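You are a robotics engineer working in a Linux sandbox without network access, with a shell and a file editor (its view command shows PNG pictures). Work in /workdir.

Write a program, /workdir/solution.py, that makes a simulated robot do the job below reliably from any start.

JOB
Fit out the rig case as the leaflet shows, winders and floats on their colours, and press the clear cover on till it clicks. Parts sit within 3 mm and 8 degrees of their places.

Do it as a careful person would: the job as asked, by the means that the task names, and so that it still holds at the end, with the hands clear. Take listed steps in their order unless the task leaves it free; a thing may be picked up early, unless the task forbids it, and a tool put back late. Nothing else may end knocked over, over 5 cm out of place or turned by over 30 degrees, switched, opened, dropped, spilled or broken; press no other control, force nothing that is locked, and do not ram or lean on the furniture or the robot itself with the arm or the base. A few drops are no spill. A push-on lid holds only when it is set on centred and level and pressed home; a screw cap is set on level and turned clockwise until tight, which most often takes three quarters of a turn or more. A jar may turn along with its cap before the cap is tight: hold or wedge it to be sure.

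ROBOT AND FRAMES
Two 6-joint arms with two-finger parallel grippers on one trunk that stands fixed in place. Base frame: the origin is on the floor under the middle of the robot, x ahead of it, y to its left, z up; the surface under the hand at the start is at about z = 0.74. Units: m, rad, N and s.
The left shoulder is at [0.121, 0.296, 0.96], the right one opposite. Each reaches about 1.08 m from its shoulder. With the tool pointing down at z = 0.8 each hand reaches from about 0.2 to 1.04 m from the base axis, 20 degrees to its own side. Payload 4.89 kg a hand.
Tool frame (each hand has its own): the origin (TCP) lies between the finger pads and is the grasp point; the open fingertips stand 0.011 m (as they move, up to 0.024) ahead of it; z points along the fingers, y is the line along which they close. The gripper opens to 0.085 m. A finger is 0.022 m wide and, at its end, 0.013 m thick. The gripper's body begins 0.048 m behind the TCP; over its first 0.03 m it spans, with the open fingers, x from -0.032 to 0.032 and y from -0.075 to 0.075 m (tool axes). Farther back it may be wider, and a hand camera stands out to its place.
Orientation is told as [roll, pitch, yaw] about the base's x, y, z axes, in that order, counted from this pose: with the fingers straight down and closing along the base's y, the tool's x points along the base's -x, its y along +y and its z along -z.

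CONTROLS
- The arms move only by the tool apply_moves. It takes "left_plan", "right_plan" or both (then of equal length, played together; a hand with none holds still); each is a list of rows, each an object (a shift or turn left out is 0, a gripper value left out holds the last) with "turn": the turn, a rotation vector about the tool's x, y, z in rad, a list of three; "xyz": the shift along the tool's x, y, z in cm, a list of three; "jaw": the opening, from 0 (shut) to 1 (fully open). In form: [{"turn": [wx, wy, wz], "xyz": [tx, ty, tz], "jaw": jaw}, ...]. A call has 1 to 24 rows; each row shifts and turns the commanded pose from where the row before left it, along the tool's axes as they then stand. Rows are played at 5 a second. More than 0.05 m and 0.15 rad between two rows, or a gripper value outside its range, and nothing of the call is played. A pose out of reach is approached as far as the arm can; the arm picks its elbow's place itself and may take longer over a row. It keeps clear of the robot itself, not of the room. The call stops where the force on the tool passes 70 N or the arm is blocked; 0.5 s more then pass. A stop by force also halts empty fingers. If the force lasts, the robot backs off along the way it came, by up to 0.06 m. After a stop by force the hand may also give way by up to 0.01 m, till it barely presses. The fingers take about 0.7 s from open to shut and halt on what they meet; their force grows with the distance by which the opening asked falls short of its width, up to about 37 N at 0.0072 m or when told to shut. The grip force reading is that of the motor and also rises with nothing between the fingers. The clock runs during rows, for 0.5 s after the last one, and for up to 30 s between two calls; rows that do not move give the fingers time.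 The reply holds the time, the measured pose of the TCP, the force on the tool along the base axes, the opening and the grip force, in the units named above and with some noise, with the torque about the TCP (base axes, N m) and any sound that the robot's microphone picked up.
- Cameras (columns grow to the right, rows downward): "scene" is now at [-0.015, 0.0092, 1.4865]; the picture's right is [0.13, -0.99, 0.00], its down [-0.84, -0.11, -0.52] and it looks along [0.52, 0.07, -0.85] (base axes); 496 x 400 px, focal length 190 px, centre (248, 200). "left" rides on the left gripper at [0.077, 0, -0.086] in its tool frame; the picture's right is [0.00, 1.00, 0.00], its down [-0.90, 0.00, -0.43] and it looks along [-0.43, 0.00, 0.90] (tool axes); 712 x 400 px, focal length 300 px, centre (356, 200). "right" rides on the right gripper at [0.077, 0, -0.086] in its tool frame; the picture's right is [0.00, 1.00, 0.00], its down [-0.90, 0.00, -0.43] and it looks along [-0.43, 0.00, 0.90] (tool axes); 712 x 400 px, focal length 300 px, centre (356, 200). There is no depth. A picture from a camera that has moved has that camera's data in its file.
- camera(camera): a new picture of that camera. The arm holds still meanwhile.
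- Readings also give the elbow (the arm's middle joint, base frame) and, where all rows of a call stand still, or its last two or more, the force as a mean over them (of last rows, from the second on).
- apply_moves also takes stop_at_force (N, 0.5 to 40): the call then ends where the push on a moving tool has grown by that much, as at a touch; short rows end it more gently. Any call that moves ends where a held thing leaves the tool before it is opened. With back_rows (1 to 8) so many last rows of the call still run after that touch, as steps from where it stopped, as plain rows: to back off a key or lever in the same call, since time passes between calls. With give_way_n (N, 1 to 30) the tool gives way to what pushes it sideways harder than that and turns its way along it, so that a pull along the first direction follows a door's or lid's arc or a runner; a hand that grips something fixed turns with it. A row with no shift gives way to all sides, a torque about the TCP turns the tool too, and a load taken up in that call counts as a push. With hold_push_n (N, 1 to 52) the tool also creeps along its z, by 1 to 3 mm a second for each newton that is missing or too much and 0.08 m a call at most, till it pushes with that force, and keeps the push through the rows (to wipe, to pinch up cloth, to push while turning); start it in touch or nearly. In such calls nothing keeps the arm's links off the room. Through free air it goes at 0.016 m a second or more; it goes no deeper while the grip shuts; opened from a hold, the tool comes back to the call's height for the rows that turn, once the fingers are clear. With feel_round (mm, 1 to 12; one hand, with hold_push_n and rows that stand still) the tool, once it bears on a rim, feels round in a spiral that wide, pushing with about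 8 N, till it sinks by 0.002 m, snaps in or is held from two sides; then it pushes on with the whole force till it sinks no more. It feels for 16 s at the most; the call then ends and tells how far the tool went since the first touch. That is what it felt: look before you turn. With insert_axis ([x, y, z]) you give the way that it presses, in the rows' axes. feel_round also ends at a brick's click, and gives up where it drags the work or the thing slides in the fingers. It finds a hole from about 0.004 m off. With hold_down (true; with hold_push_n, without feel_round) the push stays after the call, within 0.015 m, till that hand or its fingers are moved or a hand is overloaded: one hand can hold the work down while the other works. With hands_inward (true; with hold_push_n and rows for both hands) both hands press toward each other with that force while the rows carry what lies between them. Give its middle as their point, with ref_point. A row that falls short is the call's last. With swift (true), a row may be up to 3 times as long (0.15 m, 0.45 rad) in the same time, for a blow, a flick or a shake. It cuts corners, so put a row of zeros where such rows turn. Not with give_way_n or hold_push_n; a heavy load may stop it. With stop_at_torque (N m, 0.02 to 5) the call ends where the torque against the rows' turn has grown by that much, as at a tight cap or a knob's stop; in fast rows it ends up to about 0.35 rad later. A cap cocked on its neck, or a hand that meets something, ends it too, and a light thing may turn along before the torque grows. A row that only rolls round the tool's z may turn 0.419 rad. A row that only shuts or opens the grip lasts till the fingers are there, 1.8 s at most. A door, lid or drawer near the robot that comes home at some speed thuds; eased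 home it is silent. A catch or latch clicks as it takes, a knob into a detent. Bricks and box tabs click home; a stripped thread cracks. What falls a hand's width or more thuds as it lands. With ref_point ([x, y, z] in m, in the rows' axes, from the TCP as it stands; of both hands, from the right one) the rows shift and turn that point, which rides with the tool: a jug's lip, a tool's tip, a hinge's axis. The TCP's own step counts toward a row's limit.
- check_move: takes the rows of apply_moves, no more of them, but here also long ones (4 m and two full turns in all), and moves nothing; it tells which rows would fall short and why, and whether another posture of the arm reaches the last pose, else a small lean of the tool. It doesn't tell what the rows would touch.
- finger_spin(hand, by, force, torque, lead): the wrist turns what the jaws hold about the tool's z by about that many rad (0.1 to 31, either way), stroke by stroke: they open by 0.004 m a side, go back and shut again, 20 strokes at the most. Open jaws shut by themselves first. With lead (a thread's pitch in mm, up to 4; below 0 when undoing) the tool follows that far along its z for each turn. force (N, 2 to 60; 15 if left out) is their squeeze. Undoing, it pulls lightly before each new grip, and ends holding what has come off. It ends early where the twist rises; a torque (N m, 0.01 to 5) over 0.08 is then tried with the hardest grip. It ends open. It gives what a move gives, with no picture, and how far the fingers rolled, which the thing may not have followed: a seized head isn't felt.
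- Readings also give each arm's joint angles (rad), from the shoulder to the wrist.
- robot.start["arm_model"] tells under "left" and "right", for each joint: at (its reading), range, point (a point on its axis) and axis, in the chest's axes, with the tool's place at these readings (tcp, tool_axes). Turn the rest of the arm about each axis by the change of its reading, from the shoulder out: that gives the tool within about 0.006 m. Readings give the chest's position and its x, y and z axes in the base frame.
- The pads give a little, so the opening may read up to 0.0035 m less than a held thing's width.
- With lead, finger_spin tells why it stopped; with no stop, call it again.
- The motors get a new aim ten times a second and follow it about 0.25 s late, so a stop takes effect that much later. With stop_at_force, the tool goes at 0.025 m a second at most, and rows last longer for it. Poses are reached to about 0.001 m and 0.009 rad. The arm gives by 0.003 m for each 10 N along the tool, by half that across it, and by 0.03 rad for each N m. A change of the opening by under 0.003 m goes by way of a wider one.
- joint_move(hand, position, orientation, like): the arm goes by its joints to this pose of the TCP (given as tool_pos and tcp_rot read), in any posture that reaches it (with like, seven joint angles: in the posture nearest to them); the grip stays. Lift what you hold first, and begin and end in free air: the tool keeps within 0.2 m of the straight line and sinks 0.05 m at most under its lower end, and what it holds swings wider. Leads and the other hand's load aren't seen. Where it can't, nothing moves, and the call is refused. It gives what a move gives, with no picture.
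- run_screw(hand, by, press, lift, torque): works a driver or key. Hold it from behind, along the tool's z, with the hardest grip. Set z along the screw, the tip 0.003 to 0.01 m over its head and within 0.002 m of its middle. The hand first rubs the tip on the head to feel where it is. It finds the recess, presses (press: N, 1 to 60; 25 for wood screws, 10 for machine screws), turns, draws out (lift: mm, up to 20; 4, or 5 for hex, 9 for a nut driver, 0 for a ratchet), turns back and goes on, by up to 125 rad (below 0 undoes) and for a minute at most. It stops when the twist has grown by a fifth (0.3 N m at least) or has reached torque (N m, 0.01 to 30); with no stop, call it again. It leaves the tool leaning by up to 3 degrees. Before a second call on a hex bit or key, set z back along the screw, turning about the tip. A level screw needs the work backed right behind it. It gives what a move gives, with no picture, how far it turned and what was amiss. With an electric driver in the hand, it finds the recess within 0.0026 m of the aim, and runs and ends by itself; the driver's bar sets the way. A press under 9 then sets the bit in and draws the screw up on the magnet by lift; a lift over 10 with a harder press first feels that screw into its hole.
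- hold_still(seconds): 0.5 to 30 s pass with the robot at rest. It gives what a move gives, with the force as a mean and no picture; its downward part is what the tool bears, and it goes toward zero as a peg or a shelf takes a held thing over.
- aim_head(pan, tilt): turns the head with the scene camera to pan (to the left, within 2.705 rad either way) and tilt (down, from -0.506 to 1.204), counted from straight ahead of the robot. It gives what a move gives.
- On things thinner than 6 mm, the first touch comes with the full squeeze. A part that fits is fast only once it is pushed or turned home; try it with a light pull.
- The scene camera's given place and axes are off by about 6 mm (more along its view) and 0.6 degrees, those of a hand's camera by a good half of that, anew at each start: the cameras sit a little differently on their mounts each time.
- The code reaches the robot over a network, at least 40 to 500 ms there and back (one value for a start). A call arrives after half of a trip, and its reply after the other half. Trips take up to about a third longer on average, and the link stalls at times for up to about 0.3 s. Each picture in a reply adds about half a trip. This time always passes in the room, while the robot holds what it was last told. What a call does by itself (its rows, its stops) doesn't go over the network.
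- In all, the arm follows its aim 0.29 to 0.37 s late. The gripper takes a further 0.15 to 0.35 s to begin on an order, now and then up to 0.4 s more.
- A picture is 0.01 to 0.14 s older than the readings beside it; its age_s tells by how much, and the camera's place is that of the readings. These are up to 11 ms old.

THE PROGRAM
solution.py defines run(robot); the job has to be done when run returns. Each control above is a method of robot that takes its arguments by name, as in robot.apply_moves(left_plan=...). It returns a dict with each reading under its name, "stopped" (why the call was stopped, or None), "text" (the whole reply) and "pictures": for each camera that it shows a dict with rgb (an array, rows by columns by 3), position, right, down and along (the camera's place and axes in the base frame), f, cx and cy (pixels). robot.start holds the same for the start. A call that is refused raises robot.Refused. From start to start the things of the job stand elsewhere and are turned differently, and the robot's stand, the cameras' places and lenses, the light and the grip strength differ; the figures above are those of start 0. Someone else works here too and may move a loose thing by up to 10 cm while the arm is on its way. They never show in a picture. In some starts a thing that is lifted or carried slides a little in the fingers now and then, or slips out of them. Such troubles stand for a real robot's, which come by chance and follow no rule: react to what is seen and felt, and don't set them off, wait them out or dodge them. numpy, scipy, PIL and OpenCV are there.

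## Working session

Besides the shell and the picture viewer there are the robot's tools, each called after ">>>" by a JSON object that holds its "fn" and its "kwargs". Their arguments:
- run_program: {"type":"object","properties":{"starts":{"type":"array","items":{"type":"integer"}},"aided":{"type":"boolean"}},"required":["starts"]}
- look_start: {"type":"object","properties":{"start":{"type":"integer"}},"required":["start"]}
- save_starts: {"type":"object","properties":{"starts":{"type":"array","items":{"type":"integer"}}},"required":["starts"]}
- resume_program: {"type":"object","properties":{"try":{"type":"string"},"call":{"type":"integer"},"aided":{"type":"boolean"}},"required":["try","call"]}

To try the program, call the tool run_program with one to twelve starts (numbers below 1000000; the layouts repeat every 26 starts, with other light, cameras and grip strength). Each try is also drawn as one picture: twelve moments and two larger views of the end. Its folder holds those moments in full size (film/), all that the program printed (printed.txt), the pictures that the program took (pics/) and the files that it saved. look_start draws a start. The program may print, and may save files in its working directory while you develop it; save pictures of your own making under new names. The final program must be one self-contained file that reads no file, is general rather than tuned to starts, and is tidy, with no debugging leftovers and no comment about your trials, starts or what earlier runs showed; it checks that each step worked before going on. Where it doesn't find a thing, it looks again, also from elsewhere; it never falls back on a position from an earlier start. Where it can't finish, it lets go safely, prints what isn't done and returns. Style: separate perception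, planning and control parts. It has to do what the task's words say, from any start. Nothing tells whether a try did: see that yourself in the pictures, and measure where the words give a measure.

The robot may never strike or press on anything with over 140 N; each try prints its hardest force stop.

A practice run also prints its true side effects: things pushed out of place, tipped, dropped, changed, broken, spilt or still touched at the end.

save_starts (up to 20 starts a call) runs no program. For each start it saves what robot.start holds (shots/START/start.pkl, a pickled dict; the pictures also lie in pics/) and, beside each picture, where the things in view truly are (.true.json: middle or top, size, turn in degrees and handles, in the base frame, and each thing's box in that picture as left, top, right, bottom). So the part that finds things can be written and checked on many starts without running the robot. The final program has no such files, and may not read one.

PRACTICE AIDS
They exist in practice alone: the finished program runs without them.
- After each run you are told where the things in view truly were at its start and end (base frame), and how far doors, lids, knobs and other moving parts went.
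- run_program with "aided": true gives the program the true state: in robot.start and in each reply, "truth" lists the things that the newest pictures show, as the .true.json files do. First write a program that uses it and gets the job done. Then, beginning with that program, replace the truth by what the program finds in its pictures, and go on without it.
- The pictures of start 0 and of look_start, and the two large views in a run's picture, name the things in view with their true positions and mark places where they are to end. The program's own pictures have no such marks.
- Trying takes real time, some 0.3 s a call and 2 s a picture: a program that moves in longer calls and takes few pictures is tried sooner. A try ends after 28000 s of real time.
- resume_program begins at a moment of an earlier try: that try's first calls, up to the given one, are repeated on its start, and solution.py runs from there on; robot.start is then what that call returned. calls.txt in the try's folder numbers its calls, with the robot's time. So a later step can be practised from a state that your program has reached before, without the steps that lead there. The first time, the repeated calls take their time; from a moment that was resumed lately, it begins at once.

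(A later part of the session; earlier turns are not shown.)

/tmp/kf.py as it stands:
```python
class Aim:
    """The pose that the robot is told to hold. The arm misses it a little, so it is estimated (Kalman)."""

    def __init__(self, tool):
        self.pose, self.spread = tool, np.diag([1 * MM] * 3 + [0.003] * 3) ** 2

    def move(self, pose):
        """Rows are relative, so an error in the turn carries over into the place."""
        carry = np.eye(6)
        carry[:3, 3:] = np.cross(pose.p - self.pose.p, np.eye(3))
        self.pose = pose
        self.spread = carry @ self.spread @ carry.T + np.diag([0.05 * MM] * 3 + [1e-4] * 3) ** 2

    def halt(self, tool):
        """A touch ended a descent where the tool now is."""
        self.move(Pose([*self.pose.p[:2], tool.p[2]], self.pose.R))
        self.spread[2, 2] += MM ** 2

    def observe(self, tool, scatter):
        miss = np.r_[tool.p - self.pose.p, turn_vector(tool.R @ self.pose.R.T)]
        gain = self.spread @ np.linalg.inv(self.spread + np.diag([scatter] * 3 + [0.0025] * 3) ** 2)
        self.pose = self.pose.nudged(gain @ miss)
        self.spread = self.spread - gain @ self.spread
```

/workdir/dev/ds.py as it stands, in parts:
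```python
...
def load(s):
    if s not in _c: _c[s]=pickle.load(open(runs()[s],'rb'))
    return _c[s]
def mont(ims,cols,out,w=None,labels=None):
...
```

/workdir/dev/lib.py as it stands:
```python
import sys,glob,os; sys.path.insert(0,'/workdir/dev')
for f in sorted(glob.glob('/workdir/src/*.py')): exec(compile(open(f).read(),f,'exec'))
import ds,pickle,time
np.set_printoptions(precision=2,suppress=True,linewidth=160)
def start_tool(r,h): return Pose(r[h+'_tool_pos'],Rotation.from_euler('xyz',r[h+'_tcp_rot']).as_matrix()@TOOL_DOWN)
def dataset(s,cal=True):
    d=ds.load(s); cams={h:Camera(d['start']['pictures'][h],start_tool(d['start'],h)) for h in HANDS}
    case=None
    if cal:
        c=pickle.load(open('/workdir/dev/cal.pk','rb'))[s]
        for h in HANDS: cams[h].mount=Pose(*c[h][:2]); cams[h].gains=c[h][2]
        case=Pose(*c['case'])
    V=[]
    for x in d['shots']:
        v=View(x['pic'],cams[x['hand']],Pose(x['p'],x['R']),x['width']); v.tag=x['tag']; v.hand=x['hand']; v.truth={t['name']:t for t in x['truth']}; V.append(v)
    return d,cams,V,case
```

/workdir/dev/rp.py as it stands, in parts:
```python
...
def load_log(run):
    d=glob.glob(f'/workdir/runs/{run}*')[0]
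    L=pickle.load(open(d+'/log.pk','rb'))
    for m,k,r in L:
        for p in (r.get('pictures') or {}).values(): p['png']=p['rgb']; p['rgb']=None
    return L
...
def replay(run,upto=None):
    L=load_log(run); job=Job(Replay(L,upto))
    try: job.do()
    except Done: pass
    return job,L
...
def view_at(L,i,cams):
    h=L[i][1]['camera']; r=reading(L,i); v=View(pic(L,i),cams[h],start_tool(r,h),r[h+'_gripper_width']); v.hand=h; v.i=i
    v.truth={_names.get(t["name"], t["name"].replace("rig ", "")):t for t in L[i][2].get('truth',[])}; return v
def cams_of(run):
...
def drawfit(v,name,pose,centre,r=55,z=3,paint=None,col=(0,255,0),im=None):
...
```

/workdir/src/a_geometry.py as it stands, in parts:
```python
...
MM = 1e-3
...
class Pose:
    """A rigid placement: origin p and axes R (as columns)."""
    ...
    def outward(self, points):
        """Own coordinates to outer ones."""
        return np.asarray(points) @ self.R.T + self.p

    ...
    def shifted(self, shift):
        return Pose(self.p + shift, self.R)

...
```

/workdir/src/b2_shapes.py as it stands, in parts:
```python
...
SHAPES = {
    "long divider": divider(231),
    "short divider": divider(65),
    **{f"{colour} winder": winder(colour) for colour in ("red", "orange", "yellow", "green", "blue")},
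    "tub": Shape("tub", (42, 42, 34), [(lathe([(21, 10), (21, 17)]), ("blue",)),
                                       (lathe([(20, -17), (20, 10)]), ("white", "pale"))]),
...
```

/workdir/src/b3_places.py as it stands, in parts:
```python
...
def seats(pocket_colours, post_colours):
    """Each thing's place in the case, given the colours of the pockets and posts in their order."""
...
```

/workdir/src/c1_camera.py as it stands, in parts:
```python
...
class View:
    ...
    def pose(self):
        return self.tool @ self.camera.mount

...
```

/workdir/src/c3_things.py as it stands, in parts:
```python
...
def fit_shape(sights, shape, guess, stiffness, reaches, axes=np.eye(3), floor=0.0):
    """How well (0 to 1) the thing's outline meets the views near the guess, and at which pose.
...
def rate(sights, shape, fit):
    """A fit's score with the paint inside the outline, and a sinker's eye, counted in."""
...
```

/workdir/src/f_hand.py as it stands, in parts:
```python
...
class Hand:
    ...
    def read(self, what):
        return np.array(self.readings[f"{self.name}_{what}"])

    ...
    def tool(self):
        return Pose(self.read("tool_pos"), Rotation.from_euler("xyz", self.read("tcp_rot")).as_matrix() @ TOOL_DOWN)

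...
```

```bash
cd /workdir; cat src/g_*.py src/h_*.py; cat dev/rp.py dev/lg.sh; ls runs dev
```

```text
# ---------------------------------------------------------------- control: looking round

LOOK_DOWN = 0.44
OVERVIEWS = ((0.5, 0.22, 0.25), (0.42, 0.15, LOOK_DOWN), (0.45, 0.45, 0.3))
CALIBRATION_VIEWS = ((0.0, 0.3, 0.0), (1.5, 0.1, 0.06), (1.5, 0.2, -0.08), (0.0, 0.0, 0.08),
                     (-1.5, 0.2, 0.08), (-1.5, 0.0, -0.06))
SURE = {"winder": 0.6, "tub": 0.55, "float": 0.42, "sinker": 0.38, "divider": 0.45, "cover": 0.45}


def leaning(yaw, pitch):
    return yawed(yaw) @ turn([0, pitch, 0]) @ TOOL_DOWN


def camera_at(hand, place, axes):
    """The tool pose with these axes that brings the hand's camera to this place."""
    return Pose(place - axes @ hand.camera.mount.p, axes)


class Lookout:
    """Takes the hand cameras round and keeps the scene up to date."""

    def __init__(self, hands):
        self.hands, self.scene = hands, Scene()
        self.calibrated = {}
        self.hand = hands["right"]

    def use(self, hand):
        """Make this the working hand; the other one gets out of its way."""
        for other in self.hands.values():
            if other is not hand:
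                other.park()
        self.hand = hand
        return hand

    def view_from(self, hand, poses):
        """A list with the view from the first of these poses that the hand gets to, or an empty one."""
        for pose in list(itertools.compress(poses, hand.arm.inverse(poses)[1] > 0.1))[:8]:
            if self.use(hand).travel(pose):
                return [hand.look()]
        return []

    def ready_hands(self):
        return sorted(self.calibrated.values(), key=lambda hand: hand is not self.hand)

    def overview(self, hand, stations):
        return [view for x, y, pitch in stations for view in
                self.view_from(hand, [camera_at(hand, [x, y * hand.side, TABLE + 0.51], leaning(0, pitch))])]

    def case_views(self, hand):
        """Views of the case from all round."""
        case, views = self.scene.case, []
        for yaw, pitch, aside in CALIBRATION_VIEWS:
            poses = []
            for spin in (0, 0.4, -0.4):
                axes = leaning(wrap(2 * case.yaw + np.pi) / 2 + yaw + spin, pitch)
                right, down, along = (axes @ hand.camera.mount.R).T
                poses.append(camera_at(hand, case.p - 0.22 * along + 0.04 * down + aside * right, axes))
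            views += self.view_from(hand, poses)
        return views

    def calibrate(self, hand):
        """Refine the hand camera's mount and white balance on the empty case, and read its colours."""
        scene = self.scene
        for _ in range(3):
            views = self.case_views(hand)
            if len(views) < 4:
                return
            guesses = [fit_case([view], [spot_case([view], *around(scene.case.p, 0.13))])[0] for view in views]
            scene.case = guesses[-1]
            if all(np.linalg.norm(guess.p - scene.case.p) < 0.018 and abs(wrap(guess.yaw - scene.case.yaw)) < 0.06
                   for guess in guesses):
                case, score = fit_case(views, guesses, calibrate=True)
                print("calibrated", hand.name, len(views), round(score, 2))  #DBG
                if score > 0.7:
                    hand.camera.gains = white_balance(views, case)
                    scene.case, scene.seats = case, seats(*read_colours(views, case))
                    self.calibrated[hand.name] = hand
                    return
                hand.camera.mount = hand.camera.given

    def get_bearings(self):
        """Find the case and the board, calibrate the cameras, and survey the table."""
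        scene, overviews = self.scene, []
        for stations in (OVERVIEWS[:2], OVERVIEWS[2:]):
            for hand in (self.hands["right"], self.hands["left"]):
                views = self.overview(hand, stations)
                overviews += views
                if scene.case is None:
                    fits = [fit_case([view], [spot_case([view], *WORK_AREA)])[::-1] for view in views]
                    print("case", [round(f[0], 2) for f in fits])  #DBG
                    score, case = best_of(fits)
                    scene.case = case if score > 0.4 else None
                if scene.case is not None and hand.name not in self.calibrated:
                    self.calibrate(hand)
            scene.board = find_board(overviews) if self.calibrated else None
            if scene.board is not None:
                break
        else:
            return False
        views = self.survey(scene.board.p, 0.3)
        scene.leaflet = find_leaflet(overviews + views, scene.board)
        scene.assign(["cover"], scene.search(overviews, ["cover"], *WORK_AREA))
        for name, place in HOLDERS.items():
            scene.assign([name], [(*scene.refit(name, views, scene.board @ Pose(place)), name)])
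        for kinds in (("winder", "tub"), ("float",), ("sinker",)):
            names = [name for name in SHAPES if SHAPES[name].kind in kinds]
            scene.assign(names, scene.search(views, names, *around(scene.board.p, 0.32)))
        return True

    def survey(self, middle, radius):
        """Views from straight above that cover this radius round a point."""
        spread = radius - 0.13
        offsets = ((-0.45, 0.75), (0.4, 0.75), (1.0, 0.6), (1.0, -0.7), (0.4, -0.85), (-0.45, -0.85))
        if spread < 0.05:
            spread, offsets = 0.06, ((-0.5, 1.0), (1.0, 0.0), (-0.5, -1.0))
        views = []
        for offset in offsets:
            x, y = middle[:2] + spread * np.array(offset)
            for hand in self.ready_hands():
                place = [max(x, 0.27), y, TABLE + 0.36]
                taken = self.view_from(hand, [camera_at(hand, place, leaning(yaw, LOOK_DOWN)) for yaw in (0, 0.6, -0.6)])
                views += taken
                if taken:
                    break
        return views

    def close_views(self, point, facings):
        """Two views from close over the point, taken from well apart and near these yaws."""
        for hand in self.ready_hands():
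            views = []
            for facing in facings:
                yaws = sorted(np.arange(-np.pi, np.pi, np.pi / 8), key=lambda yaw: abs(wrap(yaw - facing)))
                poses = [Pose([point[0] + ahead, point[1], TABLE + 0.125], leaning(yaw, 0))
                         for ahead in (0, 0.025, 0.05) for yaw in yaws]
                views += self.view_from(hand, [pose for pose in poses if all(
                    angle_between(pose.R[:, 0], view.tool.R[:, 0]) > 1.1 for view in views)])
            if len(views) == len(facings):
                return views
        return []

    def examine(self, name, guess):
        """Look closely for the thing near this pose; returns the views if it is there."""
        scene = self.scene
        facing = wrap(2 * guess.yaw) / 2 if not SHAPES[name].round else 0.0
        views = self.close_views(guess.p, (facing - 0.7, facing + 0.7))
        if not views:
            return []
        fits = scene.search(views, [name], *around(guess.p, 0.03)) + [(*scene.refit(name, views, guess), name)]
        score, pose, _ = best_of([fit for fit in fits if not scene.taken(fit[1].p, [name])] + [(0, None, name)])
        note("examine", name, score, pose)  #DBG
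        if score < SURE[SHAPES[name].kind]:
            return []
        scene.poses[name] = pose
        scene.refresh(views, pose.p, name)
        return views

    def locate(self, name):
        """Find the thing where it was last seen, else nearby, else anywhere; returns close views of it."""
        scene = self.scene
        last = scene.poses.pop(name, None)
        views = self.examine(name, last) if last is not None else []
        areas = ([] if last is None else [(last.p, 0.14)]) + [(scene.board.p, 0.32), (scene.case.p, 0.32)]
        for middle, radius in areas:
            if views:
                break
            fits = scene.search(self.survey(middle, radius), [name], *around(middle, radius))
            for score, pose, _ in ranked(fits)[:3]:
                if not views and score > 0.7 * FOUND[SHAPES[name].kind]:
                    views = self.examine(name, pose)
        return views

    def track_case(self, view, hidden=()):
        """Update the case's pose from a view; False if the view doesn't show it well enough."""
        scene = self.scene
        bodies = scene.bodies() + list(hidden)
        case, score = fit_case([view], [scene.case], bodies)
        if score < 0.6:
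            case, score = max((case, score), fit_case([view], [spot_case([view], *around(case.p, 0.13))], hidden),
                              key=lambda fit: fit[1])
        note("case", "case", score, case)  #DBG
        if score > 0.45:
            scene.move_case(case)
        return score > 0.45


# ---------------------------------------------------------------- control: the job

ENTRY = {"short divider": 44 * MM, "cover": 45 * MM}


class Job:
    def __init__(self, robot):
        readings = dict(robot.start)
        self.hands = {name: Hand(robot, name, readings) for name in HANDS}
        self.lookout = Lookout(self.hands)
        self.scene = self.lookout.scene

    def plan(self, name):
        """A transfer that the robot finds within reach, and whether it ends at the seat."""
        scene = self.scene
        planner = Planner({hand.name: hand.arm for hand in self.lookout.ready_hands()}, scene, name)
        start, seat = scene.poses[name], (scene.case @ scene.seats[name]).shifted(SHORT_FALL.get(name, 0) * UP)
        for _ in range(14):
            direct = planner.transfer(start, [seat])
            transfer = direct or (planner.stopover(start, seat) if SHAPES[name].round else None)
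            if transfer is None:
                break
            hand = self.lookout.use(self.hands[transfer.hand])
            hand.set_opening(transfer.take.opening)
            short = [stance.tool for stance in (transfer.take, transfer.leave) if hand.way_to(stance.tool) is None]
            print("   plan", transfer.hand, bool(direct), round(transfer.cost, 1), transfer.grip.cost, "refused", len(short))  #DBG
            if not short:
                return transfer, direct is not None
            planner.refused += [(hand.name, tool) for tool in short]
        return None, False

    def take(self, name, transfer):
        """Grip the thing and lift it; returns its pose in the hand."""
        scene, hand, shape = self.scene, self.hands[transfer.hand], SHAPES[name]
        goal = transfer.take.tool
        if not hand.travel(goal):
            raise Setback("no way to it")
        score, pose = scene.refit(name, [hand.look()], scene.poses[name])
        note("confirm", name, score, pose)  #DBG
        if score < 0.6 * SURE[shape.kind]:
            raise Setback("it isn't where it was")
        if not (hand.lower(goal.shifted(0.02 * UP), 4, 5 * MM) and hand.lower(goal, 3, 2.5 * MM)):
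            raise Setback("the fingers touched something on the way down")
        held = hand.tool.inverse() @ transfer.take.thing
        held.p[1] = transfer.grip.tool.inverse().p[1]
        hand.set_opening(0)
        print("   width", hand.opening, transfer.grip.width, hand.read("gripper_force"))  #DBG
        if abs(hand.opening - transfer.grip.width) > 2 * MM:
            raise Setback("the grip has the wrong width")
        hand.look()  #DBG
        note("gripped", name, 0, hand.tool @ held)  #DBG
        hand.load = held.outward(bulk(name))
        hand.rise()
        return held

    def let_go(self, hand, opening):
        hand.set_opening(opening)
        hand.load = np.zeros((0, 3))
        hand.rise()

    def insert(self, name, transfer, held):
        scene, hand, shape = self.scene, self.hands[transfer.hand], SHAPES[name]
        place = scene.case.inverse() @ transfer.leave.thing
        aim = lambda: scene.case @ place @ held.inverse()
        hand.travel(aim())
        for height in (None, ENTRY.get(name, 24 * MM)):
            if height:
                hand.lower(aim().shifted(height * UP), 4, 5 * MM)
            view = hand.look()
            note("held", name, 0, hand.tool @ held)  #DBG
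            self.lookout.track_case(view, [(hand.tool @ held).outward(points) for points, _ in shape.pieces])
        extra = 0 if name in SHORT_FALL else 25 * MM if name == "cover" else 3 * MM
        free = hand.lower(aim().shifted(-extra * UP), 5, 1.2 * MM)
        print("   inserted", free, (hand.tool.p - aim().p) * 1000, hand.read("force"), hand.read("torque"))  #DBG
        if name == "cover":
            hand.look()  #DBG
            for force in (15, 25, 38):  #DBG
                hand.lower(hand.aim.shifted(-0.02 * UP), force, 1 * MM)  #DBG
                print("   pressed", force, (hand.tool.p - aim().p) * 1000, hand.read("force"), hand.readings["text"][:200], hand.readings["text"][-200:])  #DBG
                hand.look()  #DBG
                note("pressed", name, 0, hand.tool @ held)  #DBG
        scene.poses[name] = hand.tool @ held
        self.let_go(hand, transfer.leave.opening)
        hand.look()  #DBG
        note("left", name, 0, scene.poses[name])  #DBG
        scene.seated.append(name)
        scene.move_case(scene.case)

    def set_down(self, name, transfer, held):
        hand = self.hands[transfer.hand]
        goal = transfer.leave.thing @ held.inverse()
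        hand.travel(goal)
        hand.look()  #DBG
        note("held", name, 0, hand.tool @ held)  #DBG
        hand.lower(goal.shifted(6 * MM * UP), 4, 4 * MM)
        free = hand.lower(goal.shifted(-1.2 * MM * UP), 2, 0.6 * MM)
        print("   set down", free, (hand.tool.p - goal.p) * 1000)  #DBG
        self.scene.poses[name] = transfer.leave.thing
        self.let_go(hand, transfer.leave.opening)

    def fit_part(self, name):
        scene = self.scene
        for _ in range(5):
            try:
                if not self.lookout.locate(name):
                    print(name, "not found")  #DBG
                    return False
                transfer, direct = self.plan(name)
                if transfer is None:
                    print(name, "no plan")  #DBG
                    return False
                held = self.take(name, transfer)
                if direct:
                    self.insert(name, transfer, held)
                    return True
                self.set_down(name, transfer, held)
            except Setback as setback:
                print(f"{name}: {setback}")
                hand = self.lookout.hand
                if len(hand.load):
                    scene.poses[name] = Pose([*hand.tool.p[:2], TABLE + 0.02])
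                    hand.look()  #DBG
                    note("lost", name, 0, hand.tool)  #DBG
                self.let_go(hand, hand.opening + 0.008)
        return False

    def do(self):
        """Returns the names of the things that aren't in place."""
        if not self.lookout.get_bearings():
            return list(SHAPES)
        for name, pose in self.scene.poses.items(): note("survey", name, 0, pose)  #DBG
        return [name for name in SHAPES if not self.fit_part(name)]


def run(robot):
    job = Job(robot)
    undone = job.do()
    job.lookout.hand.park()
    print("Not done: " + ", ".join(undone) if undone else "The rig case is fitted out and closed.")
exec(open('/workdir/dev/lib.py').read())
def load_log(run):
    d=glob.glob(f'/workdir/runs/{run}*')[0]
    L=pickle.load(open(d+'/log.pk','rb'))
    for m,k,r in L:
        for p in (r.get('pictures') or {}).values(): p['png']=p['rgb']; p['rgb']=None
    return L
def pic(L,i,c=None):
    r=L[i][2]['pictures']; p=dict(r[c or L[i][1]['camera']]); p['rgb']=cv2.imdecode(p['png'],1); return p
_w=open('/workdir/dev/wrap.py').read(); exec(_w[:_w.index('class _Rec')])
class Done(Exception): pass
class Replay:
    class Refused(Exception): pass
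    def __init__(s,L,upto=None): s.L=L; s.i=0; s.upto=upto or len(L)-1; s.start=s.rep(0)
    def rep(s,i):
        d=dict(s.L[i][2])
        if d.get('pictures'): d['pictures']={c:pic(s.L,i,c) for c in d['pictures']}
        for t in d.get("truth") or []: _truth[_names.get(t["name"], t["name"].replace("rig ", ""))] = t
        _T['n']=i; return d
    def __getattr__(s,m):
        def f(**k):
            s.i+=1
            if s.i>s.upto: raise Done()
            if s.L[s.i][0]!=m: print('DIVERGED at',s.i,m,s.L[s.i][0]); raise Done()
            return s.rep(s.i)
        return f
def replay(run,upto=None):
    L=load_log(run); job=Job(Replay(L,upto))
    try: job.do()
    except Done: pass
    return job,L
def reading(L,i):
    while 'left_tool_pos' not in L[i][2]: i-=1
    return L[i][2]
def view_at(L,i,cams):
    h=L[i][1]['camera']; r=reading(L,i); v=View(pic(L,i),cams[h],start_tool(r,h),r[h+'_gripper_width']); v.hand=h; v.i=i
    v.truth={_names.get(t["name"], t["name"].replace("rig ", "")):t for t in L[i][2].get('truth',[])}; return v
def cams_of(run):
    f=f'/tmp/cams_{run}.pk'
    if not os.path.exists(f):
        L=load_log(run); hands={}
        rb=Replay(L); rd=dict(rb.start); out={}
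        for h in HANDS:
            c=Camera(rd['pictures'][h],start_tool(rd,h)); idx=[i for i,(m,k,r) in enumerate(L) if m=='camera' and k['camera']==h][:8]
            V=[view_at(L,i,{h:c}) for i in idx]; V=[v for v in V if v.pose.p[2]<1.05][:6]
            t=[v.truth['case'] for v in V if 'case' in v.truth][0]; g=level_pose(*t['centre'][:2],TABLE,np.radians(t['yaw']))
            case,sc=fit_case(V,[fit_case([v],[spot_case([v],*around(g.p,0.05))])[0] for v in V],calibrate=True)
            out[h]=(c.mount.p,c.mount.R,white_balance(V,case))
        pickle.dump(out,open(f,'wb'))
    o=pickle.load(open(f,'rb')); cams={}
    for h in HANDS:
        c=Camera.__new__(Camera); c.mount=c.given=Pose(*o[h][:2]); c.gains=o[h][2]; cams[h]=c
    return cams
def crop(v,p,r=60,z=3):
    c=np.round(v.project(np.array(p))).astype(int); im=np.pad(np.clip(v.rgb*110/np.median(v.rgb),0,255),((400,400),(400,400),(0,0)))
    c=np.clip(c,-300,[1000,700])
    return cv2.resize(im[c[1]+400-r:c[1]+400+r,c[0]+400-r:c[0]+400+r],None,fx=z,fy=z,interpolation=cv2.INTER_CUBIC).clip(0,255)
def shots(L,a,b): return [i for i in range(a,min(b+1,len(L))) if L[i][0]=='camera']
def drawfit(v,name,pose,centre,r=55,z=3,paint=None,col=(0,255,0),im=None):
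    c=np.round(v.project(np.array(centre))).astype(int)
    if im is None:
        if paint is None: im=crop(v,centre,r,z)
        else: im=np.dstack([cv2.resize(np.pad(paint*255,400)[c[1]+400-r:c[1]+400+r,c[0]+400-r:c[0]+400+r],None,fx=z,fy=z)]*3)
    im=np.ascontiguousarray(im).astype(np.uint8)
    if pose is not None:
        for pts,_,_ in outline(v,SHAPES[name],pose,3):
            for p in (v.project(pts)-c+r+0.5)*z: cv2.circle(im,(int(p[0]),int(p[1])),1,col,-1)
    return im
def scene_of(L,i,without=()):
    T={}
    for m,k,r in L[:i+1]:
        for t in r.get('truth') or []: T[_names.get(t["name"], t["name"].replace("rig ", ""))]=t
    sc=Scene(); lp=lambda t:level_pose(*t['centre'][:2],TABLE,np.radians(t['yaw']))
    sc.case=lp(T['case']); sc.board=lp(T['case parts board'])
    return sc,T
#!/bin/bash
# lg.sh run pattern
grep -v "^left_\|^right_\|^head\|^stopped" runs/$1*/log.txt | grep -E "$2" | sed -E 's/ at \[[^]]*\]//; s/ +/ /g; s/true tilt/tt/; s/time: .*//' | cut -c1-${3:-150}
dev:
ba.py
ba2.py
base.py
cal.pk
collect.py
ds.py
exp.py
fits.pk
lead.pk
lg.sh
lib.py
mont.py
reach.py
reach2.py
reach3.py
rp.py
t1.py
t2.py
t3.py
t4.py
t5.py
t_board.py
t_case.py
t_case2.py
t_cmd.py
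t_cmd2.py
t_cmd3.py
t_cmd4.py
t_cmd5.py
t_col.py
t_dbg.py
t_draw.py
t_kf.py
t_kf2.py
t_lead.py
t_ly.py
t_parts.py
t_plan.py
t_pres.py
t_q.py
t_reach.py
t_reach2.py
t_reach3.py
t_reach4.py
t_reach5.py
t_search.py
t_show.py
t_sink.py
t_slide.py
t_ter.py
t_why.py
t_zoom.py
up.py
vis0.py
wrap.py

runs:
002_start1
004_start0
005_start0
006_start0
006_start24
006_start5
007_start0
007_start3
008_start24
009_start27
009_start43
010_start27
011_start26
011_start28
011_start30
011_start31
011_start34
011_start38
011_start39
011_start40
011_start41
011_start48
011_start50
012_start0
012_start1
013_start0
013_start7
014_start0
014_start1
014_start2
015_start14
015_start22
016_start53
016_start66
016_start67
016_start69
```

```bash
cd /workdir; ls start0 start0/pics runs/016_start53 runs/016_start53/film | head -60; cat dev/lib.py dev/ds.py dev/t_sink.py; cat dev/t_plan.py
```

```text
runs/016_start53:
calls.txt
film
film.png
log.pk
log.txt
pics
printed.txt
solution.py

runs/016_start53/film:
00_0s.png
01_52s.png
02_82s.png
03_135s.png
04_198s.png
05_259s.png
06_362s.png
07_455s.png
08_641s.png
09_884s.png
10_983s.png
11_1100s.png

start0:
pics

start0/pics:
000_left.json
000_left.png
000_right.json
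000_right.png
000_scene.json
000_scene.png
import sys,glob,os; sys.path.insert(0,'/workdir/dev')
for f in sorted(glob.glob('/workdir/src/*.py')): exec(compile(open(f).read(),f,'exec'))
import ds,pickle,time
np.set_printoptions(precision=2,suppress=True,linewidth=160)
def start_tool(r,h): return Pose(r[h+'_tool_pos'],Rotation.from_euler('xyz',r[h+'_tcp_rot']).as_matrix()@TOOL_DOWN)
def dataset(s,cal=True):
    d=ds.load(s); cams={h:Camera(d['start']['pictures'][h],start_tool(d['start'],h)) for h in HANDS}
    case=None
    if cal:
        c=pickle.load(open('/workdir/dev/cal.pk','rb'))[s]
        for h in HANDS: cams[h].mount=Pose(*c[h][:2]); cams[h].gains=c[h][2]
        case=Pose(*c['case'])
    V=[]
    for x in d['shots']:
        v=View(x['pic'],cams[x['hand']],Pose(x['p'],x['R']),x['width']); v.tag=x['tag']; v.hand=x['hand']; v.truth={t['name']:t for t in x['truth']}; V.append(v)
    return d,cams,V,case
import pickle,glob,numpy as np,cv2
def runs():
    return {int(f.split('start')[1].split('/')[0]):f for f in sorted(glob.glob('/workdir/runs/009_*/data.pk')+glob.glob('/workdir/runs/011_*/data.pk'))}
_c={}
def load(s):
    if s not in _c: _c[s]=pickle.load(open(runs()[s],'rb'))
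    return _c[s]
def mont(ims,cols,out,w=None,labels=None):
    if w: ims=[cv2.resize(i,(w,int(i.shape[0]*w/i.shape[1])),interpolation=cv2.INTER_AREA if w<i.shape[1] else cv2.INTER_CUBIC) for i in ims]
    h=max(i.shape[0] for i in ims); w=max(i.shape[1] for i in ims)
    W=np.zeros((-(-len(ims)//cols)*h,cols*w,3),np.uint8)
    for k,i in enumerate(ims):
        i=np.ascontiguousarray(i)
        if i.ndim==2: i=np.dstack([i]*3)
        i=i.astype(np.uint8).copy()
        if labels: cv2.putText(i,str(labels[k]),(2,12),0,0.42,(255,255,0),1)
        W[k//cols*h:k//cols*h+i.shape[0],k%cols*w:k%cols*w+i.shape[1]]=i
    cv2.imwrite(out,W[...,::-1])
exec(open('/workdir/dev/rp.py').read())
ims=[];lab=[]
for run,a,b,n in (('016_start66',346,351,'medium sinker'),('016_start69',424,431,'medium sinker'),('016_start67',382,387,'medium sinker'),('016_start67',555,560,'large sinker')):
    L=load_log(run); C=cams_of(run); V=[view_at(L,i,C) for i in shots(L,a,b)[-2:]]; sc,T=scene_of(L,b); c=np.array(T[n]['centre'])
    score,pose,_=best_of(sc.search(V,[n],*around(c,0.03)))
    print(run,round(score,2),(pose.p-c)*1000,pose.axis,T[n]['yaw'],T[n]['tilt'])
    for v in V: ims+=[drawfit(v,n,pose,c),drawfit(v,n,None,c,paint=v.paint('lead'))]
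ds.mont(ims,4,'v/a.png')
exec(open('/workdir/dev/lib.py').read())
import json
def myname(n): return {'spare hook tub':'tub','clear cover':'cover'}.get(n,n.replace('rig ',''))
F=pickle.load(open('dev/fits.pk','rb'))
F={(s%26,n):v for (s,n),v in F.items()}
def truth_scene(s):
    T={}
    for f in glob.glob(f'shots/{s}/pics/*.true.json'):
        for t in json.load(open(f))['things']: T[t['name']]=t
    sc=Scene(); L=lambda t:level_pose(*t['centre'][:2],TABLE,np.radians(t['yaw']))
    sc.case=L(T['rig case']); sc.board=L(T['case parts board']) if 'case parts board' in T else L(T['long divider'])@Pose([0,-0.02,0]); sc.leaflet=L(T['case leaflet'])@Pose([0,-0.095,0]) if 'case leaflet' in T else None
    for n,t in T.items():
        m=myname(n)
        if m not in SHAPES: continue
        if (s,m) in F: sc.poses[m]=Pose(*F[s,m]); continue
        R=yawed(np.radians(t['yaw'])); sh=SHAPES[m]
        if t['tilt'] and sh.kind!='winder':
            best=None
            for a in np.radians(np.arange(0,360,5)):
                A=yawed(a)@turn([0,np.radians(t['tilt']),0]); q=sc.off_board(np.array(t['centre'])+A[:,2]*0.02)
                if best is None or q>best[0]: best=q,A
            R=best[1]
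        elif sh.kind=='winder': R=R@turn([0,np.radians(90-t['tilt']),0])
        sc.poses[m]=Pose(t['centre'],R)
    st=pickle.load(open(f'shots/{s}/start.pkl','rb'))
    chest=Pose(st['chest position'],np.array(st['chest axes']).T)
    return sc,{h:Kinematics(st['arm_model'][h],chest) for h in HANDS}
if __name__=='__main__':
  S=seats(WINDER_COLOURS,FLOAT_COLOURS)
  for s in [int(a) for a in sys.argv[1:]] or range(26):
    sc,K=truth_scene(s); o=''; t0=time.process_time()
    for n in SHAPES:
        if n not in sc.poses: o+=f' {n[:3]}:-'; continue
        P=Planner(K,sc,n); seat=(sc.case@S[n]).shifted(SHORT_FALL.get(n,0)*UP); t=P.transfer(sc.poses[n],[seat]); tag=''
        st=sc.poses[n]; first=None
        while not t and len(tag)<3:
            u=P.stopover(st,seat); tag+='*'; first=first or u
            if not u: break
            st=u.leave.thing; t=P.transfer(st,[seat])
        if t and first: t=first
        if not t: o+=f' {n}:NONE!!'
        else:
            o+=f" {n[:3]}{tag}:{t.hand[0]}{t.cost:.0f}"+(f"(g{t.grip.cost:.1f})" if t.grip.cost else '')
            if t.hand!=list(K)[0]: K=dict(reversed(K.items()))
        sc.poses[n]=seat
    print(s,o,f'{time.process_time()-t0:.0f}s',flush=True)
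```

View /workdir/start0/pics/000_right.png

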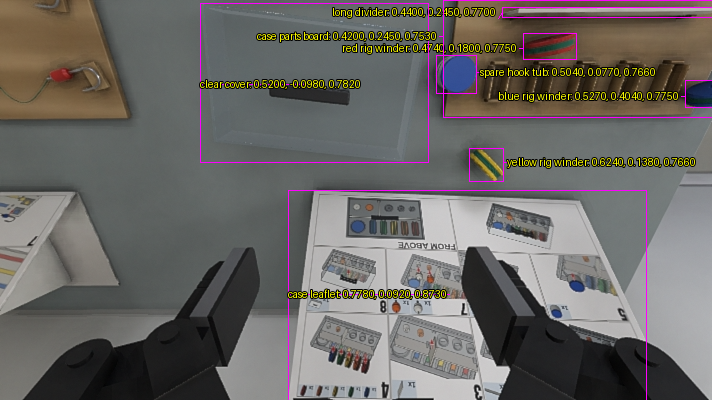

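View /workdir/runs/016_start69/film.png

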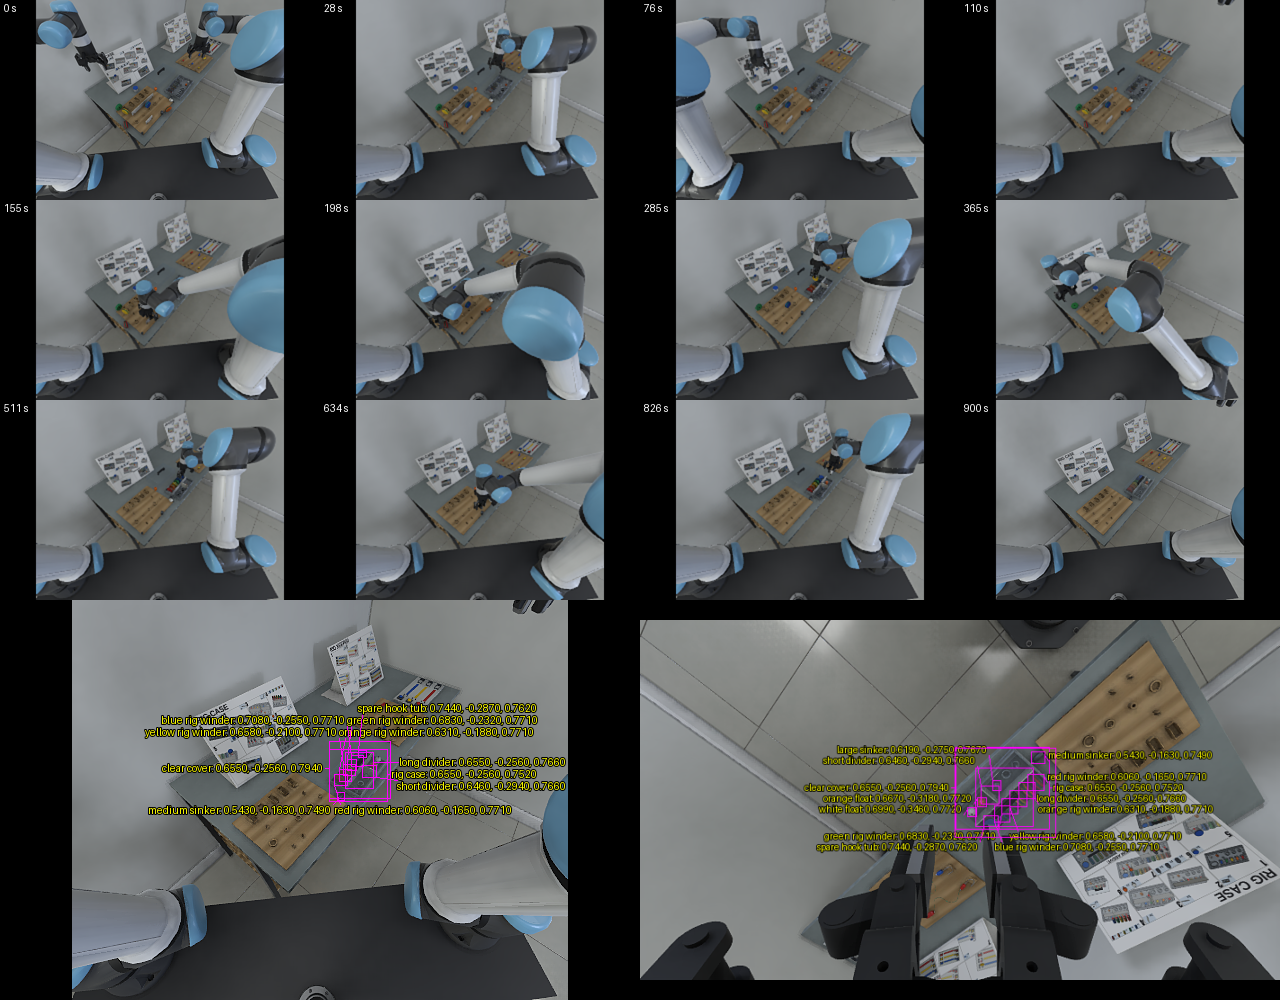

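```bash
cd /workdir; cat dev/t_kf2.py; dev/lg.sh 016_start69 "inserted|width|plan|: |held|left" 130 | head -90
```

```text
exec(open('/workdir/dev/rp.py').read()); exec(open('/tmp/kf.py').read())
run,h,a,b=sys.argv[1],sys.argv[2],int(sys.argv[3]),int(sys.argv[4])
L=load_log(run); A=Aim(start_tool(L[0][2],h)); np.set_printoptions(precision=1)
for i,(m,k,r) in enumerate(L[:b]):
    if m!='apply_moves' or h+'_plan' not in k: continue
    rows=k[h+'_plan']; t=start_tool(r,h); c=A.pose; c0=c
    for w in rows: c=c@Pose(np.array(w.get('xyz',[0,0,0]))/100,turn(w.get('turn',[0,0,0])))
    mv=[np.linalg.norm(w['xyz'])/100 for w in rows if 'xyz' in w]
    if i>=a: print(i,len(mv),'G' if 'stop_at_force' in k else ' ','S' if r['stopped'] else ' ','move',((c.p-c0.p)*1000).round(0),'turn',round(np.degrees(np.linalg.norm(turn_vector(c.R@c0.R.T)))),'inn',((t.p-c.p)*1000),turn_vector(t.R@c.R.T)*1000)
    if r['stopped']:
        if 'as much as' in r['stopped']: A.halt(t)
        else: A=Aim(t)
        continue
    if not mv: continue
    A.move(c); A.observe(t,0.6*MM+0.025*mv[-1])
calibrated left 4 0.95
 plan right True 4.2 0.0 refused 0
 width 0.004 0.004 17.5
 [87] held long divider 0.00 tilt 0.2 yaw -41.8 | err [ 0.8 -0.4 0.3] tt 0 yaw -42.0
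 [90] held long divider 0.00 tilt 0.2 yaw -41.3 | err [ 0.9 -0.3 -0. ] tt 0 yaw -42.0
 inserted False [ 1.75 -0.49 17.98] [-0.2 0.2 0.4] [ 0.03 0.05 -0.01]
 [94] left long divider 0.00 tilt 0.3 yaw -41.3 | err [ 2.2 -0. 18. ] tt 0 yaw -42.0
 plan right True 3.6 0.0 refused 0
 width 0.0037 0.004 17.7
 [114] held short divider 0.00 tilt 0.0 yaw 48.6 | err [ 0.1 0.4 -0.2] tt 0 yaw -131.0
 [117] held short divider 0.00 tilt 0.0 yaw 48.6 | err [-0.6 -0.6 -0.5] tt 0 yaw -131.0
 inserted False [ 0.88 0.58 -0.3 ] [0.1 0.6 1.1] [-0.02 -0.03 -0.03]
 [122] left short divider 0.00 tilt 0.1 yaw 48.6 | err [ 0.2 -0.2 -0.3] tt 0 yaw -131.0
 plan right True 3.5 0 refused 0
 width 0.0159 0.016 20.6
 [142] held red winder 0.00 tilt 90.1 yaw -100.0 | err [ 0.3 -0. 0.4] tt 1 yaw -42.0
 [144] held red winder 0.00 tilt 90.1 yaw -100.0 | err [-0.4 -0.5 0.5] tt 1 yaw -42.0
 inserted False [0.26 0.77 0.11] [ 0.9 -0.1 0.9] [ 0. -0.01 0.02]
 [148] left red winder 0.00 tilt 90.1 yaw -100.0 | err [-0.2 -0. 0.1] tt 0 yaw -42.0
 plan right True 7.6 0 refused 0
 width 0.0162 0.016 20.6
 [168] held orange winder 0.00 tilt 90.2 yaw -24.6 | err [0.2 0.5 0.9] tt 0 yaw -41.0
 [171] held orange winder 0.00 tilt 90.2 yaw -24.6 | err [-0.5 -0.2 0.4] tt 0 yaw -41.0
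 inserted False [-0.64 0.18 0.47] [1.2 0.3 1. ] [-0.05 0.01 -0.01]
 [175] left orange winder 0.00 tilt 90.2 yaw -24.6 | err [-0.6 -0. 0.5] tt 0 yaw -41.0
 plan right True 7.4 0 refused 0
 width 0.0163 0.016 20.5
 [195] held yellow winder 0.00 tilt 90.0 yaw 34.6 | err [ 0.4 -0.1 1.1] tt 1 yaw 138.0
 [197] held yellow winder 0.00 tilt 90.0 yaw 34.6 | err [0.3 0.3 0.8] tt 1 yaw 138.0
 inserted False [0.01 0.03 0.65] [-0.3 -0.3 1. ] [-0.03 0.01 -0.02]
 [201] left yellow winder 0.00 tilt 90.0 yaw 34.6 | err [ 0.7 -0.5 0.6] tt 0 yaw 138.0
 plan right True 7.7 0 refused 0
 width 0.0161 0.016 21.0
 [220] STOP stopped in row 2 (right hand): the held thing left the tool; the commanded pose is now the measured one
green winder: the right hand was stopped on its way
 plan right False 10.5 2.0 refused 0
 width 0.0518 0.052000000000000005 20.9
 [258] held green winder 0.00 tilt 89.9 yaw -11.4 | err [ 0.5 0. -0. ] tt 109 yaw 111.0
 plan right True 8.1 0 refused 0
 width 0.0159 0.016 20.4
 [282] held green winder 0.00 tilt 89.8 yaw -168.8 | err [-0.7 0.6 -0.5] tt 120 yaw 138.0
 [285] held green winder 0.00 tilt 90.2 yaw -14.4 | err [-0.2 -0. -0.1] tt 120 yaw 139.0
 inserted False [ 0.84 0.06 -0.15] [0.3 0.4 0.5] [-0.01 0.05 0.03]
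 [290] left green winder 0.00 tilt 90.2 yaw -14.4 | err [-0.8 -0.2 -0.2] tt 120 yaw 139.0
 plan right True 7.7 0 refused 0
 width 0.0157 0.016 20.9
 [310] held blue winder 0.00 tilt 89.9 yaw 88.9 | err [0.6 0.4 4.5] tt 1 yaw -42.0
 [313] held blue winder 0.00 tilt 89.8 yaw 117.6 | err [0.6 0.6 4.5] tt 1 yaw -42.0
 inserted False [0.42 0.58 4.19] [0.5 0.7 0.4] [ 0. -0.02 -0.01]
 [317] left blue winder 0.00 tilt 89.8 yaw 117.6 | err [0.6 0.6 4.2] tt 0 yaw -42.0
 plan right True 6.0 0.0 refused 0
 width 0.0414 0.042 21.1
 [337] held tub 0.00 tilt 0.1 yaw 48.4 | err [-0.4 -0.1 -0.9] tt 1 yaw -24.0
 [339] held tub 0.00 tilt 0.1 yaw 48.3 | err [-0.3 -0.4 -0.1] tt 1 yaw -24.0
 inserted False [ 0.25 -0.2 -0.31] [ 0.7 -0.3 0. ] [0.02 0.05 0.01]
 [343] left tub 0.00 tilt 0.1 yaw 48.3 | err [ 0. -0.3 -0.3] tt 0 yaw -24.0
 plan right True 3.2 0.0 refused 0
 width 0.0138 0.014 20.6
 [363] held small sinker 0.00 tilt 0.1 yaw 3.5 | err [0.4 0.6 0.1] tt 1 yaw -96.0
 [366] held small sinker 0.00 tilt 0.1 yaw 3.1 | err [-0.4 0.1 0.3] tt 1 yaw -96.0
 inserted False [-1.08 -1.58 5.5 ] [0.3 1.3 0.3] [-0.02 0.06 0.03]
 [370] left small sinker 0.00 tilt 0.1 yaw 2.7 | err [ 0.2 -0.3 13. ] tt 0 yaw -100.0
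medium sinker no plan
 plan right True 3.5 0.0 refused 0
 width 0.0216 0.022 21.0
 [451] held large sinker 0.00 tilt 0.3 yaw -12.2 | err [-0.2 0.3 -0.1] tt 0 yaw 112.0
 [454] held large sinker 0.00 tilt 0.3 yaw -11.1 | err [-0.1 -0.2 0.3] tt 0 yaw 113.0
 inserted False [ 0.53 -0.29 0.2 ] [ 0.5 -0.1 1.1] [-0.03 0.02 0.01]
 [459] left large sinker 0.00 tilt 0.3 yaw -11.1 | err [-0.5 -0.4 0.2] tt 0 yaw 113.0
 plan right True 3.6 0.0 refused 0
 width 0.0248 0.025 21.1
 [479] held orange float 0.00 tilt 0.0 yaw -41.3 | err [ 0.3 -0.2 0.5] tt 1 yaw -109.0
 [481] held orange float 0.00 tilt 0.0 yaw -41.3 | err [-0. -0.3 -0.2] tt 1 yaw -109.0
 inserted False [ 0.25 0.22 -0. ] [ 0.7 -1.1 0.4] [-0.01 -0.03 0.01]
 [485] left orange float 0.00 tilt 0.0 yaw -41.3 | err [ 0.9 0.1 -0. ] tt 0 yaw -109.0
 plan right False 6.4 3.0 refused 0
 width 0.0246 0.025 20.5
 [505] held white float 0.00 tilt 90.1 yaw -94.2 | err [-0.9 -1.5 1.3] tt 91 yaw 149.0
 plan right False 10.0 2.0 refused 0
 width 0.0245 0.025 20.8
 [529] held white float 0.00 tilt 0.2 yaw 30.1 | err [-0.3 -0.3 -0.9] tt 1 yaw 176.0
 plan right True 3.5 0.0 refused 0
 width 0.025 0.025 21.0
 [553] held white float 0.00 tilt 0.3 yaw 3.9 | err [ 0.2 -0.3 0.1] tt 0 yaw 155.0
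 [556] held white float 0.00 tilt 0.2 yaw 3.5 | err [-0.3 -0.2 0.3] tt 0 yaw 154.0
 inserted False [ 0.4 0.03 -0. ] [0.4 0.4 1. ] [ 0. -0.02 0.01]
 [560] left white float 0.00 tilt 0.2 yaw 3.5 | err [0.6 0.1 0. ] tt 0 yaw 155.0
 plan right True 3.8 0.0 refused 0
 width 0.0157 0.016 20.6
 [580] held cover 0.00 tilt 0.1 yaw -41.3 | err [ -0.2 -0.3 -13.6] tt 0 yaw -41.0
```

```bash
cd /workdir; for d in runs/016*; do stat -c '%w %y %n' $d/log.txt | awk '{print $2, $5, $7}'; tail -1 $d/log.txt; done; cat dev/t_slide.py; python3 - <<'E'
exec(open('/workdir/dev/rp.py').read())
import collections
L=load_log('016_start69')
print(collections.Counter((m,bool(r.get('pictures'))) for m,k,r in L))
print(set(r['stopped'][:200] for m,k,r in L if r.get('stopped')))
E
```

```text
11:47:12.773528218 12:08:38.473574198 runs/016_start53/log.txt
 cpu 81
11:47:15.725528324 12:03:57.697564157 runs/016_start66/log.txt
 cpu 48
11:47:16.037528335 12:14:54.337587640 runs/016_start67/log.txt
 cpu 186
11:47:14.269528272 12:06:44.197570112 runs/016_start69/log.txt
 cpu 92
import re,sys,glob,numpy as np
for f in sorted(glob.glob(f'/workdir/runs/{sys.argv[1]}*/log.txt')):
    g=None;n=0;out=[]
    for l in open(f):
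        m=re.match(r'\s+\[(\d+)\] (gripped|held|left) (.*?) 0.00 at.*tilt ([\d.]+) yaw ([-\d.]+) \| err \[(.*?)\] true tilt (\d+) yaw ([-\d.]+)',l)
        if not m: continue
        e=np.array(m[6].split(),float)
        if m[2]=='gripped': g=e;n+=1;first=True
        elif m[2]=='held' and g is not None:
            if abs(np.linalg.norm(e[:2])-np.linalg.norm(g[:2]))>1.3 or abs(e[2]-g[2])>1.3 or ('winder' not in m[3] and abs(float(m[4])-float(m[7]))>2.5): out.append(f'[{m[1]}] {m[3]} {g}->{e} tilt {m[4]}/{m[7]}')
    print(f.split('/')[-2],n,'lifts'); [print('   ',o) for o in out]
Counter({('apply_moves', False): 287, ('camera', True): 159, ('check_move', False): 152, ('start', True): 1})
{"stopped in row 22 (right hand): the force on the tool changed by as much as was asked; the commanded pose now lies on the row's line, as far along as the tool got", "stopped in row 11 (right hand): the force on the tool changed by as much as was asked; the commanded pose now lies on the row's line, as far along as the tool got", "stopped in row 20 (right hand): the force on the tool changed by as much as was asked; the commanded pose now lies on the row's line, as far along as the tool got", "stopped in row 8 (right hand): the force on the tool changed by as much as was asked; the commanded pose now lies on the row's line, as far along as the tool got", "stopped in row 23 (right hand): the force on the tool changed by as much as was asked; the commanded pose now lies on the row's line, as far along as the tool got", 'stopped in row 2 (right hand): the held thing left the tool; the commanded pose is now the measured one', "stopped in row 10 (right hand): the force on the tool changed by as much as was asked; the commanded pose now lies on the row's line, as far along as the tool got",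 "stopped in row 15 (right hand): the force on the tool changed by as much as was asked; the commanded pose now lies on the row's line, as far along as the tool got", "stopped in row 16 (right hand): the force on the tool changed by as much as was asked; the commanded pose now lies on the row's line, as far along as the tool got", "stopped in row 21 (right hand): the force on the tool changed by as much as was asked; the commanded pose now lies on the row's line, as far along as the tool got"}
```

```bash
cd /workdir; cat > dev/mk_notes.py <<'E'
exec(open('/workdir/dev/rp.py').read())
run=sys.argv[1]; N=[]
def note(what,name,score,pose):
    if pose is not None: N.append((_T['n'],what,name,pose.p.copy(),pose.R.copy(),dict(_truth.get(name) or {})))
import builtins; print=lambda *a,**k:None
job,L=replay(run)
pickle.dump((N,{n:(p.p,p.R) for n,p in job.scene.seats.items()}),open(f'/tmp/notes_{run}.pk','wb')); builtins.print(run,len(N),_T['n'],len(L))
E
(python3 dev/mk_notes.py 016_start53; python3 dev/mk_notes.py 016_start66; python3 dev/mk_notes.py 016_start69) & python3 dev/mk_notes.py 016_start67; wait
```

```text
016_start53 142 561 564
016_start66 125 471 474
016_start67 150 770 773
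016_start69 141 596 599
```

```bash
cd /workdir; cat > dev/t_held.py <<'E'
exec(open('/workdir/dev/rp.py').read())
ims=[];lab=[]
for run in ('016_start53','016_start67','016_start69'):
    N,S=pickle.load(open(f'/tmp/notes_{run}.pk','rb')); L=load_log(run); C=cams_of(run); last=None
    for i,what,name,p,R,t in N:
        if what=='gripped': last=name
        if what=='held' and last==name:
            last=None; v=view_at(L,i,C); pose=Pose(p,R); sh=SHAPES[name]
            true=(np.array(t['centre'])-p)@v.tool.axis*1000
            sl=np.arange(-4,24.1,1.0); sights=[(v,v.clear)]
            sc=[rate(sights,sh,fit_shape(sights,sh,pose.shifted(s*MM*v.tool.axis),np.full(6,1e12),(1.2,)))[0] for s in sl]
            k=int(np.argmax(sc)); print(run[-2:],i,name,'true %.1f'%true,'est',sl[k],'score %.2f'%sc[k],'at0 %.2f'%max(sc[3:6]))
            if run[-2:]=='67' or name in('white float',): ims.append(drawfit(v,name,pose,pose.outward(sh.pieces[0][0].mean(0)),r=100,z=1)); lab.append(name)
ds.mont(ims,6,'v/a.png',labels=lab)
E
python3 dev/t_held.py
```

```text
53 90 long divider true 1.2 est -1.0 score 0.33 at0 0.33
53 122 short divider true 0.3 est -4.0 score 0.20 at0 0.18
53 151 red winder true 0.6 est 1.0 score 0.69 at0 0.69
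53 175 red winder true 1.2 est 0.0 score 0.59 at0 0.59
53 221 orange winder true 0.0 est 0.0 score 0.61 at0 0.61
53 246 orange winder true 1.3 est 1.0 score 0.47 at0 0.47
53 274 yellow winder true 0.2 est 1.0 score 0.50 at0 0.50
53 302 green winder true 0.8 est -1.0 score 0.56 at0 0.56
53 327 green winder true 0.2 est -1.0 score 0.62 at0 0.62
53 354 blue winder true -1.0 est -1.0 score 0.53 at0 0.53
53 382 tub true 0.2 est 0.0 score 0.54 at0 0.54
53 410 small sinker true -0.1 est 6.0 score 0.15 at0 0.05
53 438 medium sinker true -0.3 est -1.0 score 0.35 at0 0.35
53 466 large sinker true 0.8 est -2.0 score 0.30 at0 0.30
53 492 orange float true 1.6 est 3.0 score 0.39 at0 0.31
53 519 white float true 1.7 est 4.0 score 0.26 at0 0.20
53 546 cover true -3.0 est 8.0 score 0.43 at0 0.26
67 94 long divider true 0.5 est 3.0 score 0.24 at0 0.23
67 124 short divider true 0.2 est -1.0 score 0.30 at0 0.30
67 152 red winder true 6.0 est 6.0 score 0.63 at0 0.51
67 180 orange winder true -0.2 est 0.0 score 0.60 at0 0.60
67 210 yellow winder true 0.3 est -1.0 score 0.73 at0 0.73
67 239 yellow winder true 0.4 est 0.0 score 0.64 at0 0.64
67 263 yellow winder true 1.1 est 0.0 score 0.56 at0 0.56
67 291 green winder true 11.9 est 12.0 score 0.62 at0 0.36
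67 319 blue winder true 1.0 est -1.0 score 0.57 at0 0.57
67 346 tub true 0.7 est 0.0 score 0.44 at0 0.44
67 374 small sinker true 0.6 est 2.0 score 0.29 at0 0.09
67 428 medium sinker true 0.8 est 3.0 score 0.46 at0 0.31
67 456 medium sinker true 1.0 est -1.0 score 0.44 at0 0.44
67 590 large sinker true 0.9 est -4.0 score 0.34 at0 0.12
67 680 orange float true 0.3 est 2.0 score 0.42 at0 0.39
67 707 white float true -0.1 est 1.0 score 0.26 at0 0.26
67 755 cover true -9.9 est -4.0 score 0.31 at0 0.27
69 87 long divider true 0.3 est 10.0 score 0.24 at0 0.23
69 114 short divider true -0.2 est -3.0 score 0.22 at0 0.21
69 142 red winder true 0.4 est 0.0 score 0.57 at0 0.57
69 168 orange winder true 0.9 est 1.0 score 0.60 at0 0.60
69 195 yellow winder true 1.1 est 1.0 score 0.57 at0 0.57
69 258 green winder true 0.1 est -3.0 score 0.41 at0 0.38
69 282 green winder true -0.5 est 0.0 score 0.60 at0 0.60
69 310 blue winder true 4.5 est 6.0 score 0.58 at0 0.48
69 337 tub true -0.9 est -2.0 score 0.47 at0 0.46
69 363 small sinker true 0.1 est 8.0 score 0.15 at0 0.05
69 451 large sinker true -0.1 est -2.0 score 0.36 at0 0.35
69 479 orange float true 0.5 est 1.0 score 0.38 at0 0.38
69 505 white float true 1.3 est 0.0 score 0.35 at0 0.35
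69 529 white float true -0.3 est -3.0 score 0.25 at0 0.23
69 553 white float true 0.1 est 3.0 score 0.28 at0 0.22
69 580 cover true -13.6 est 0.0 score 0.34 at0 0.34
```

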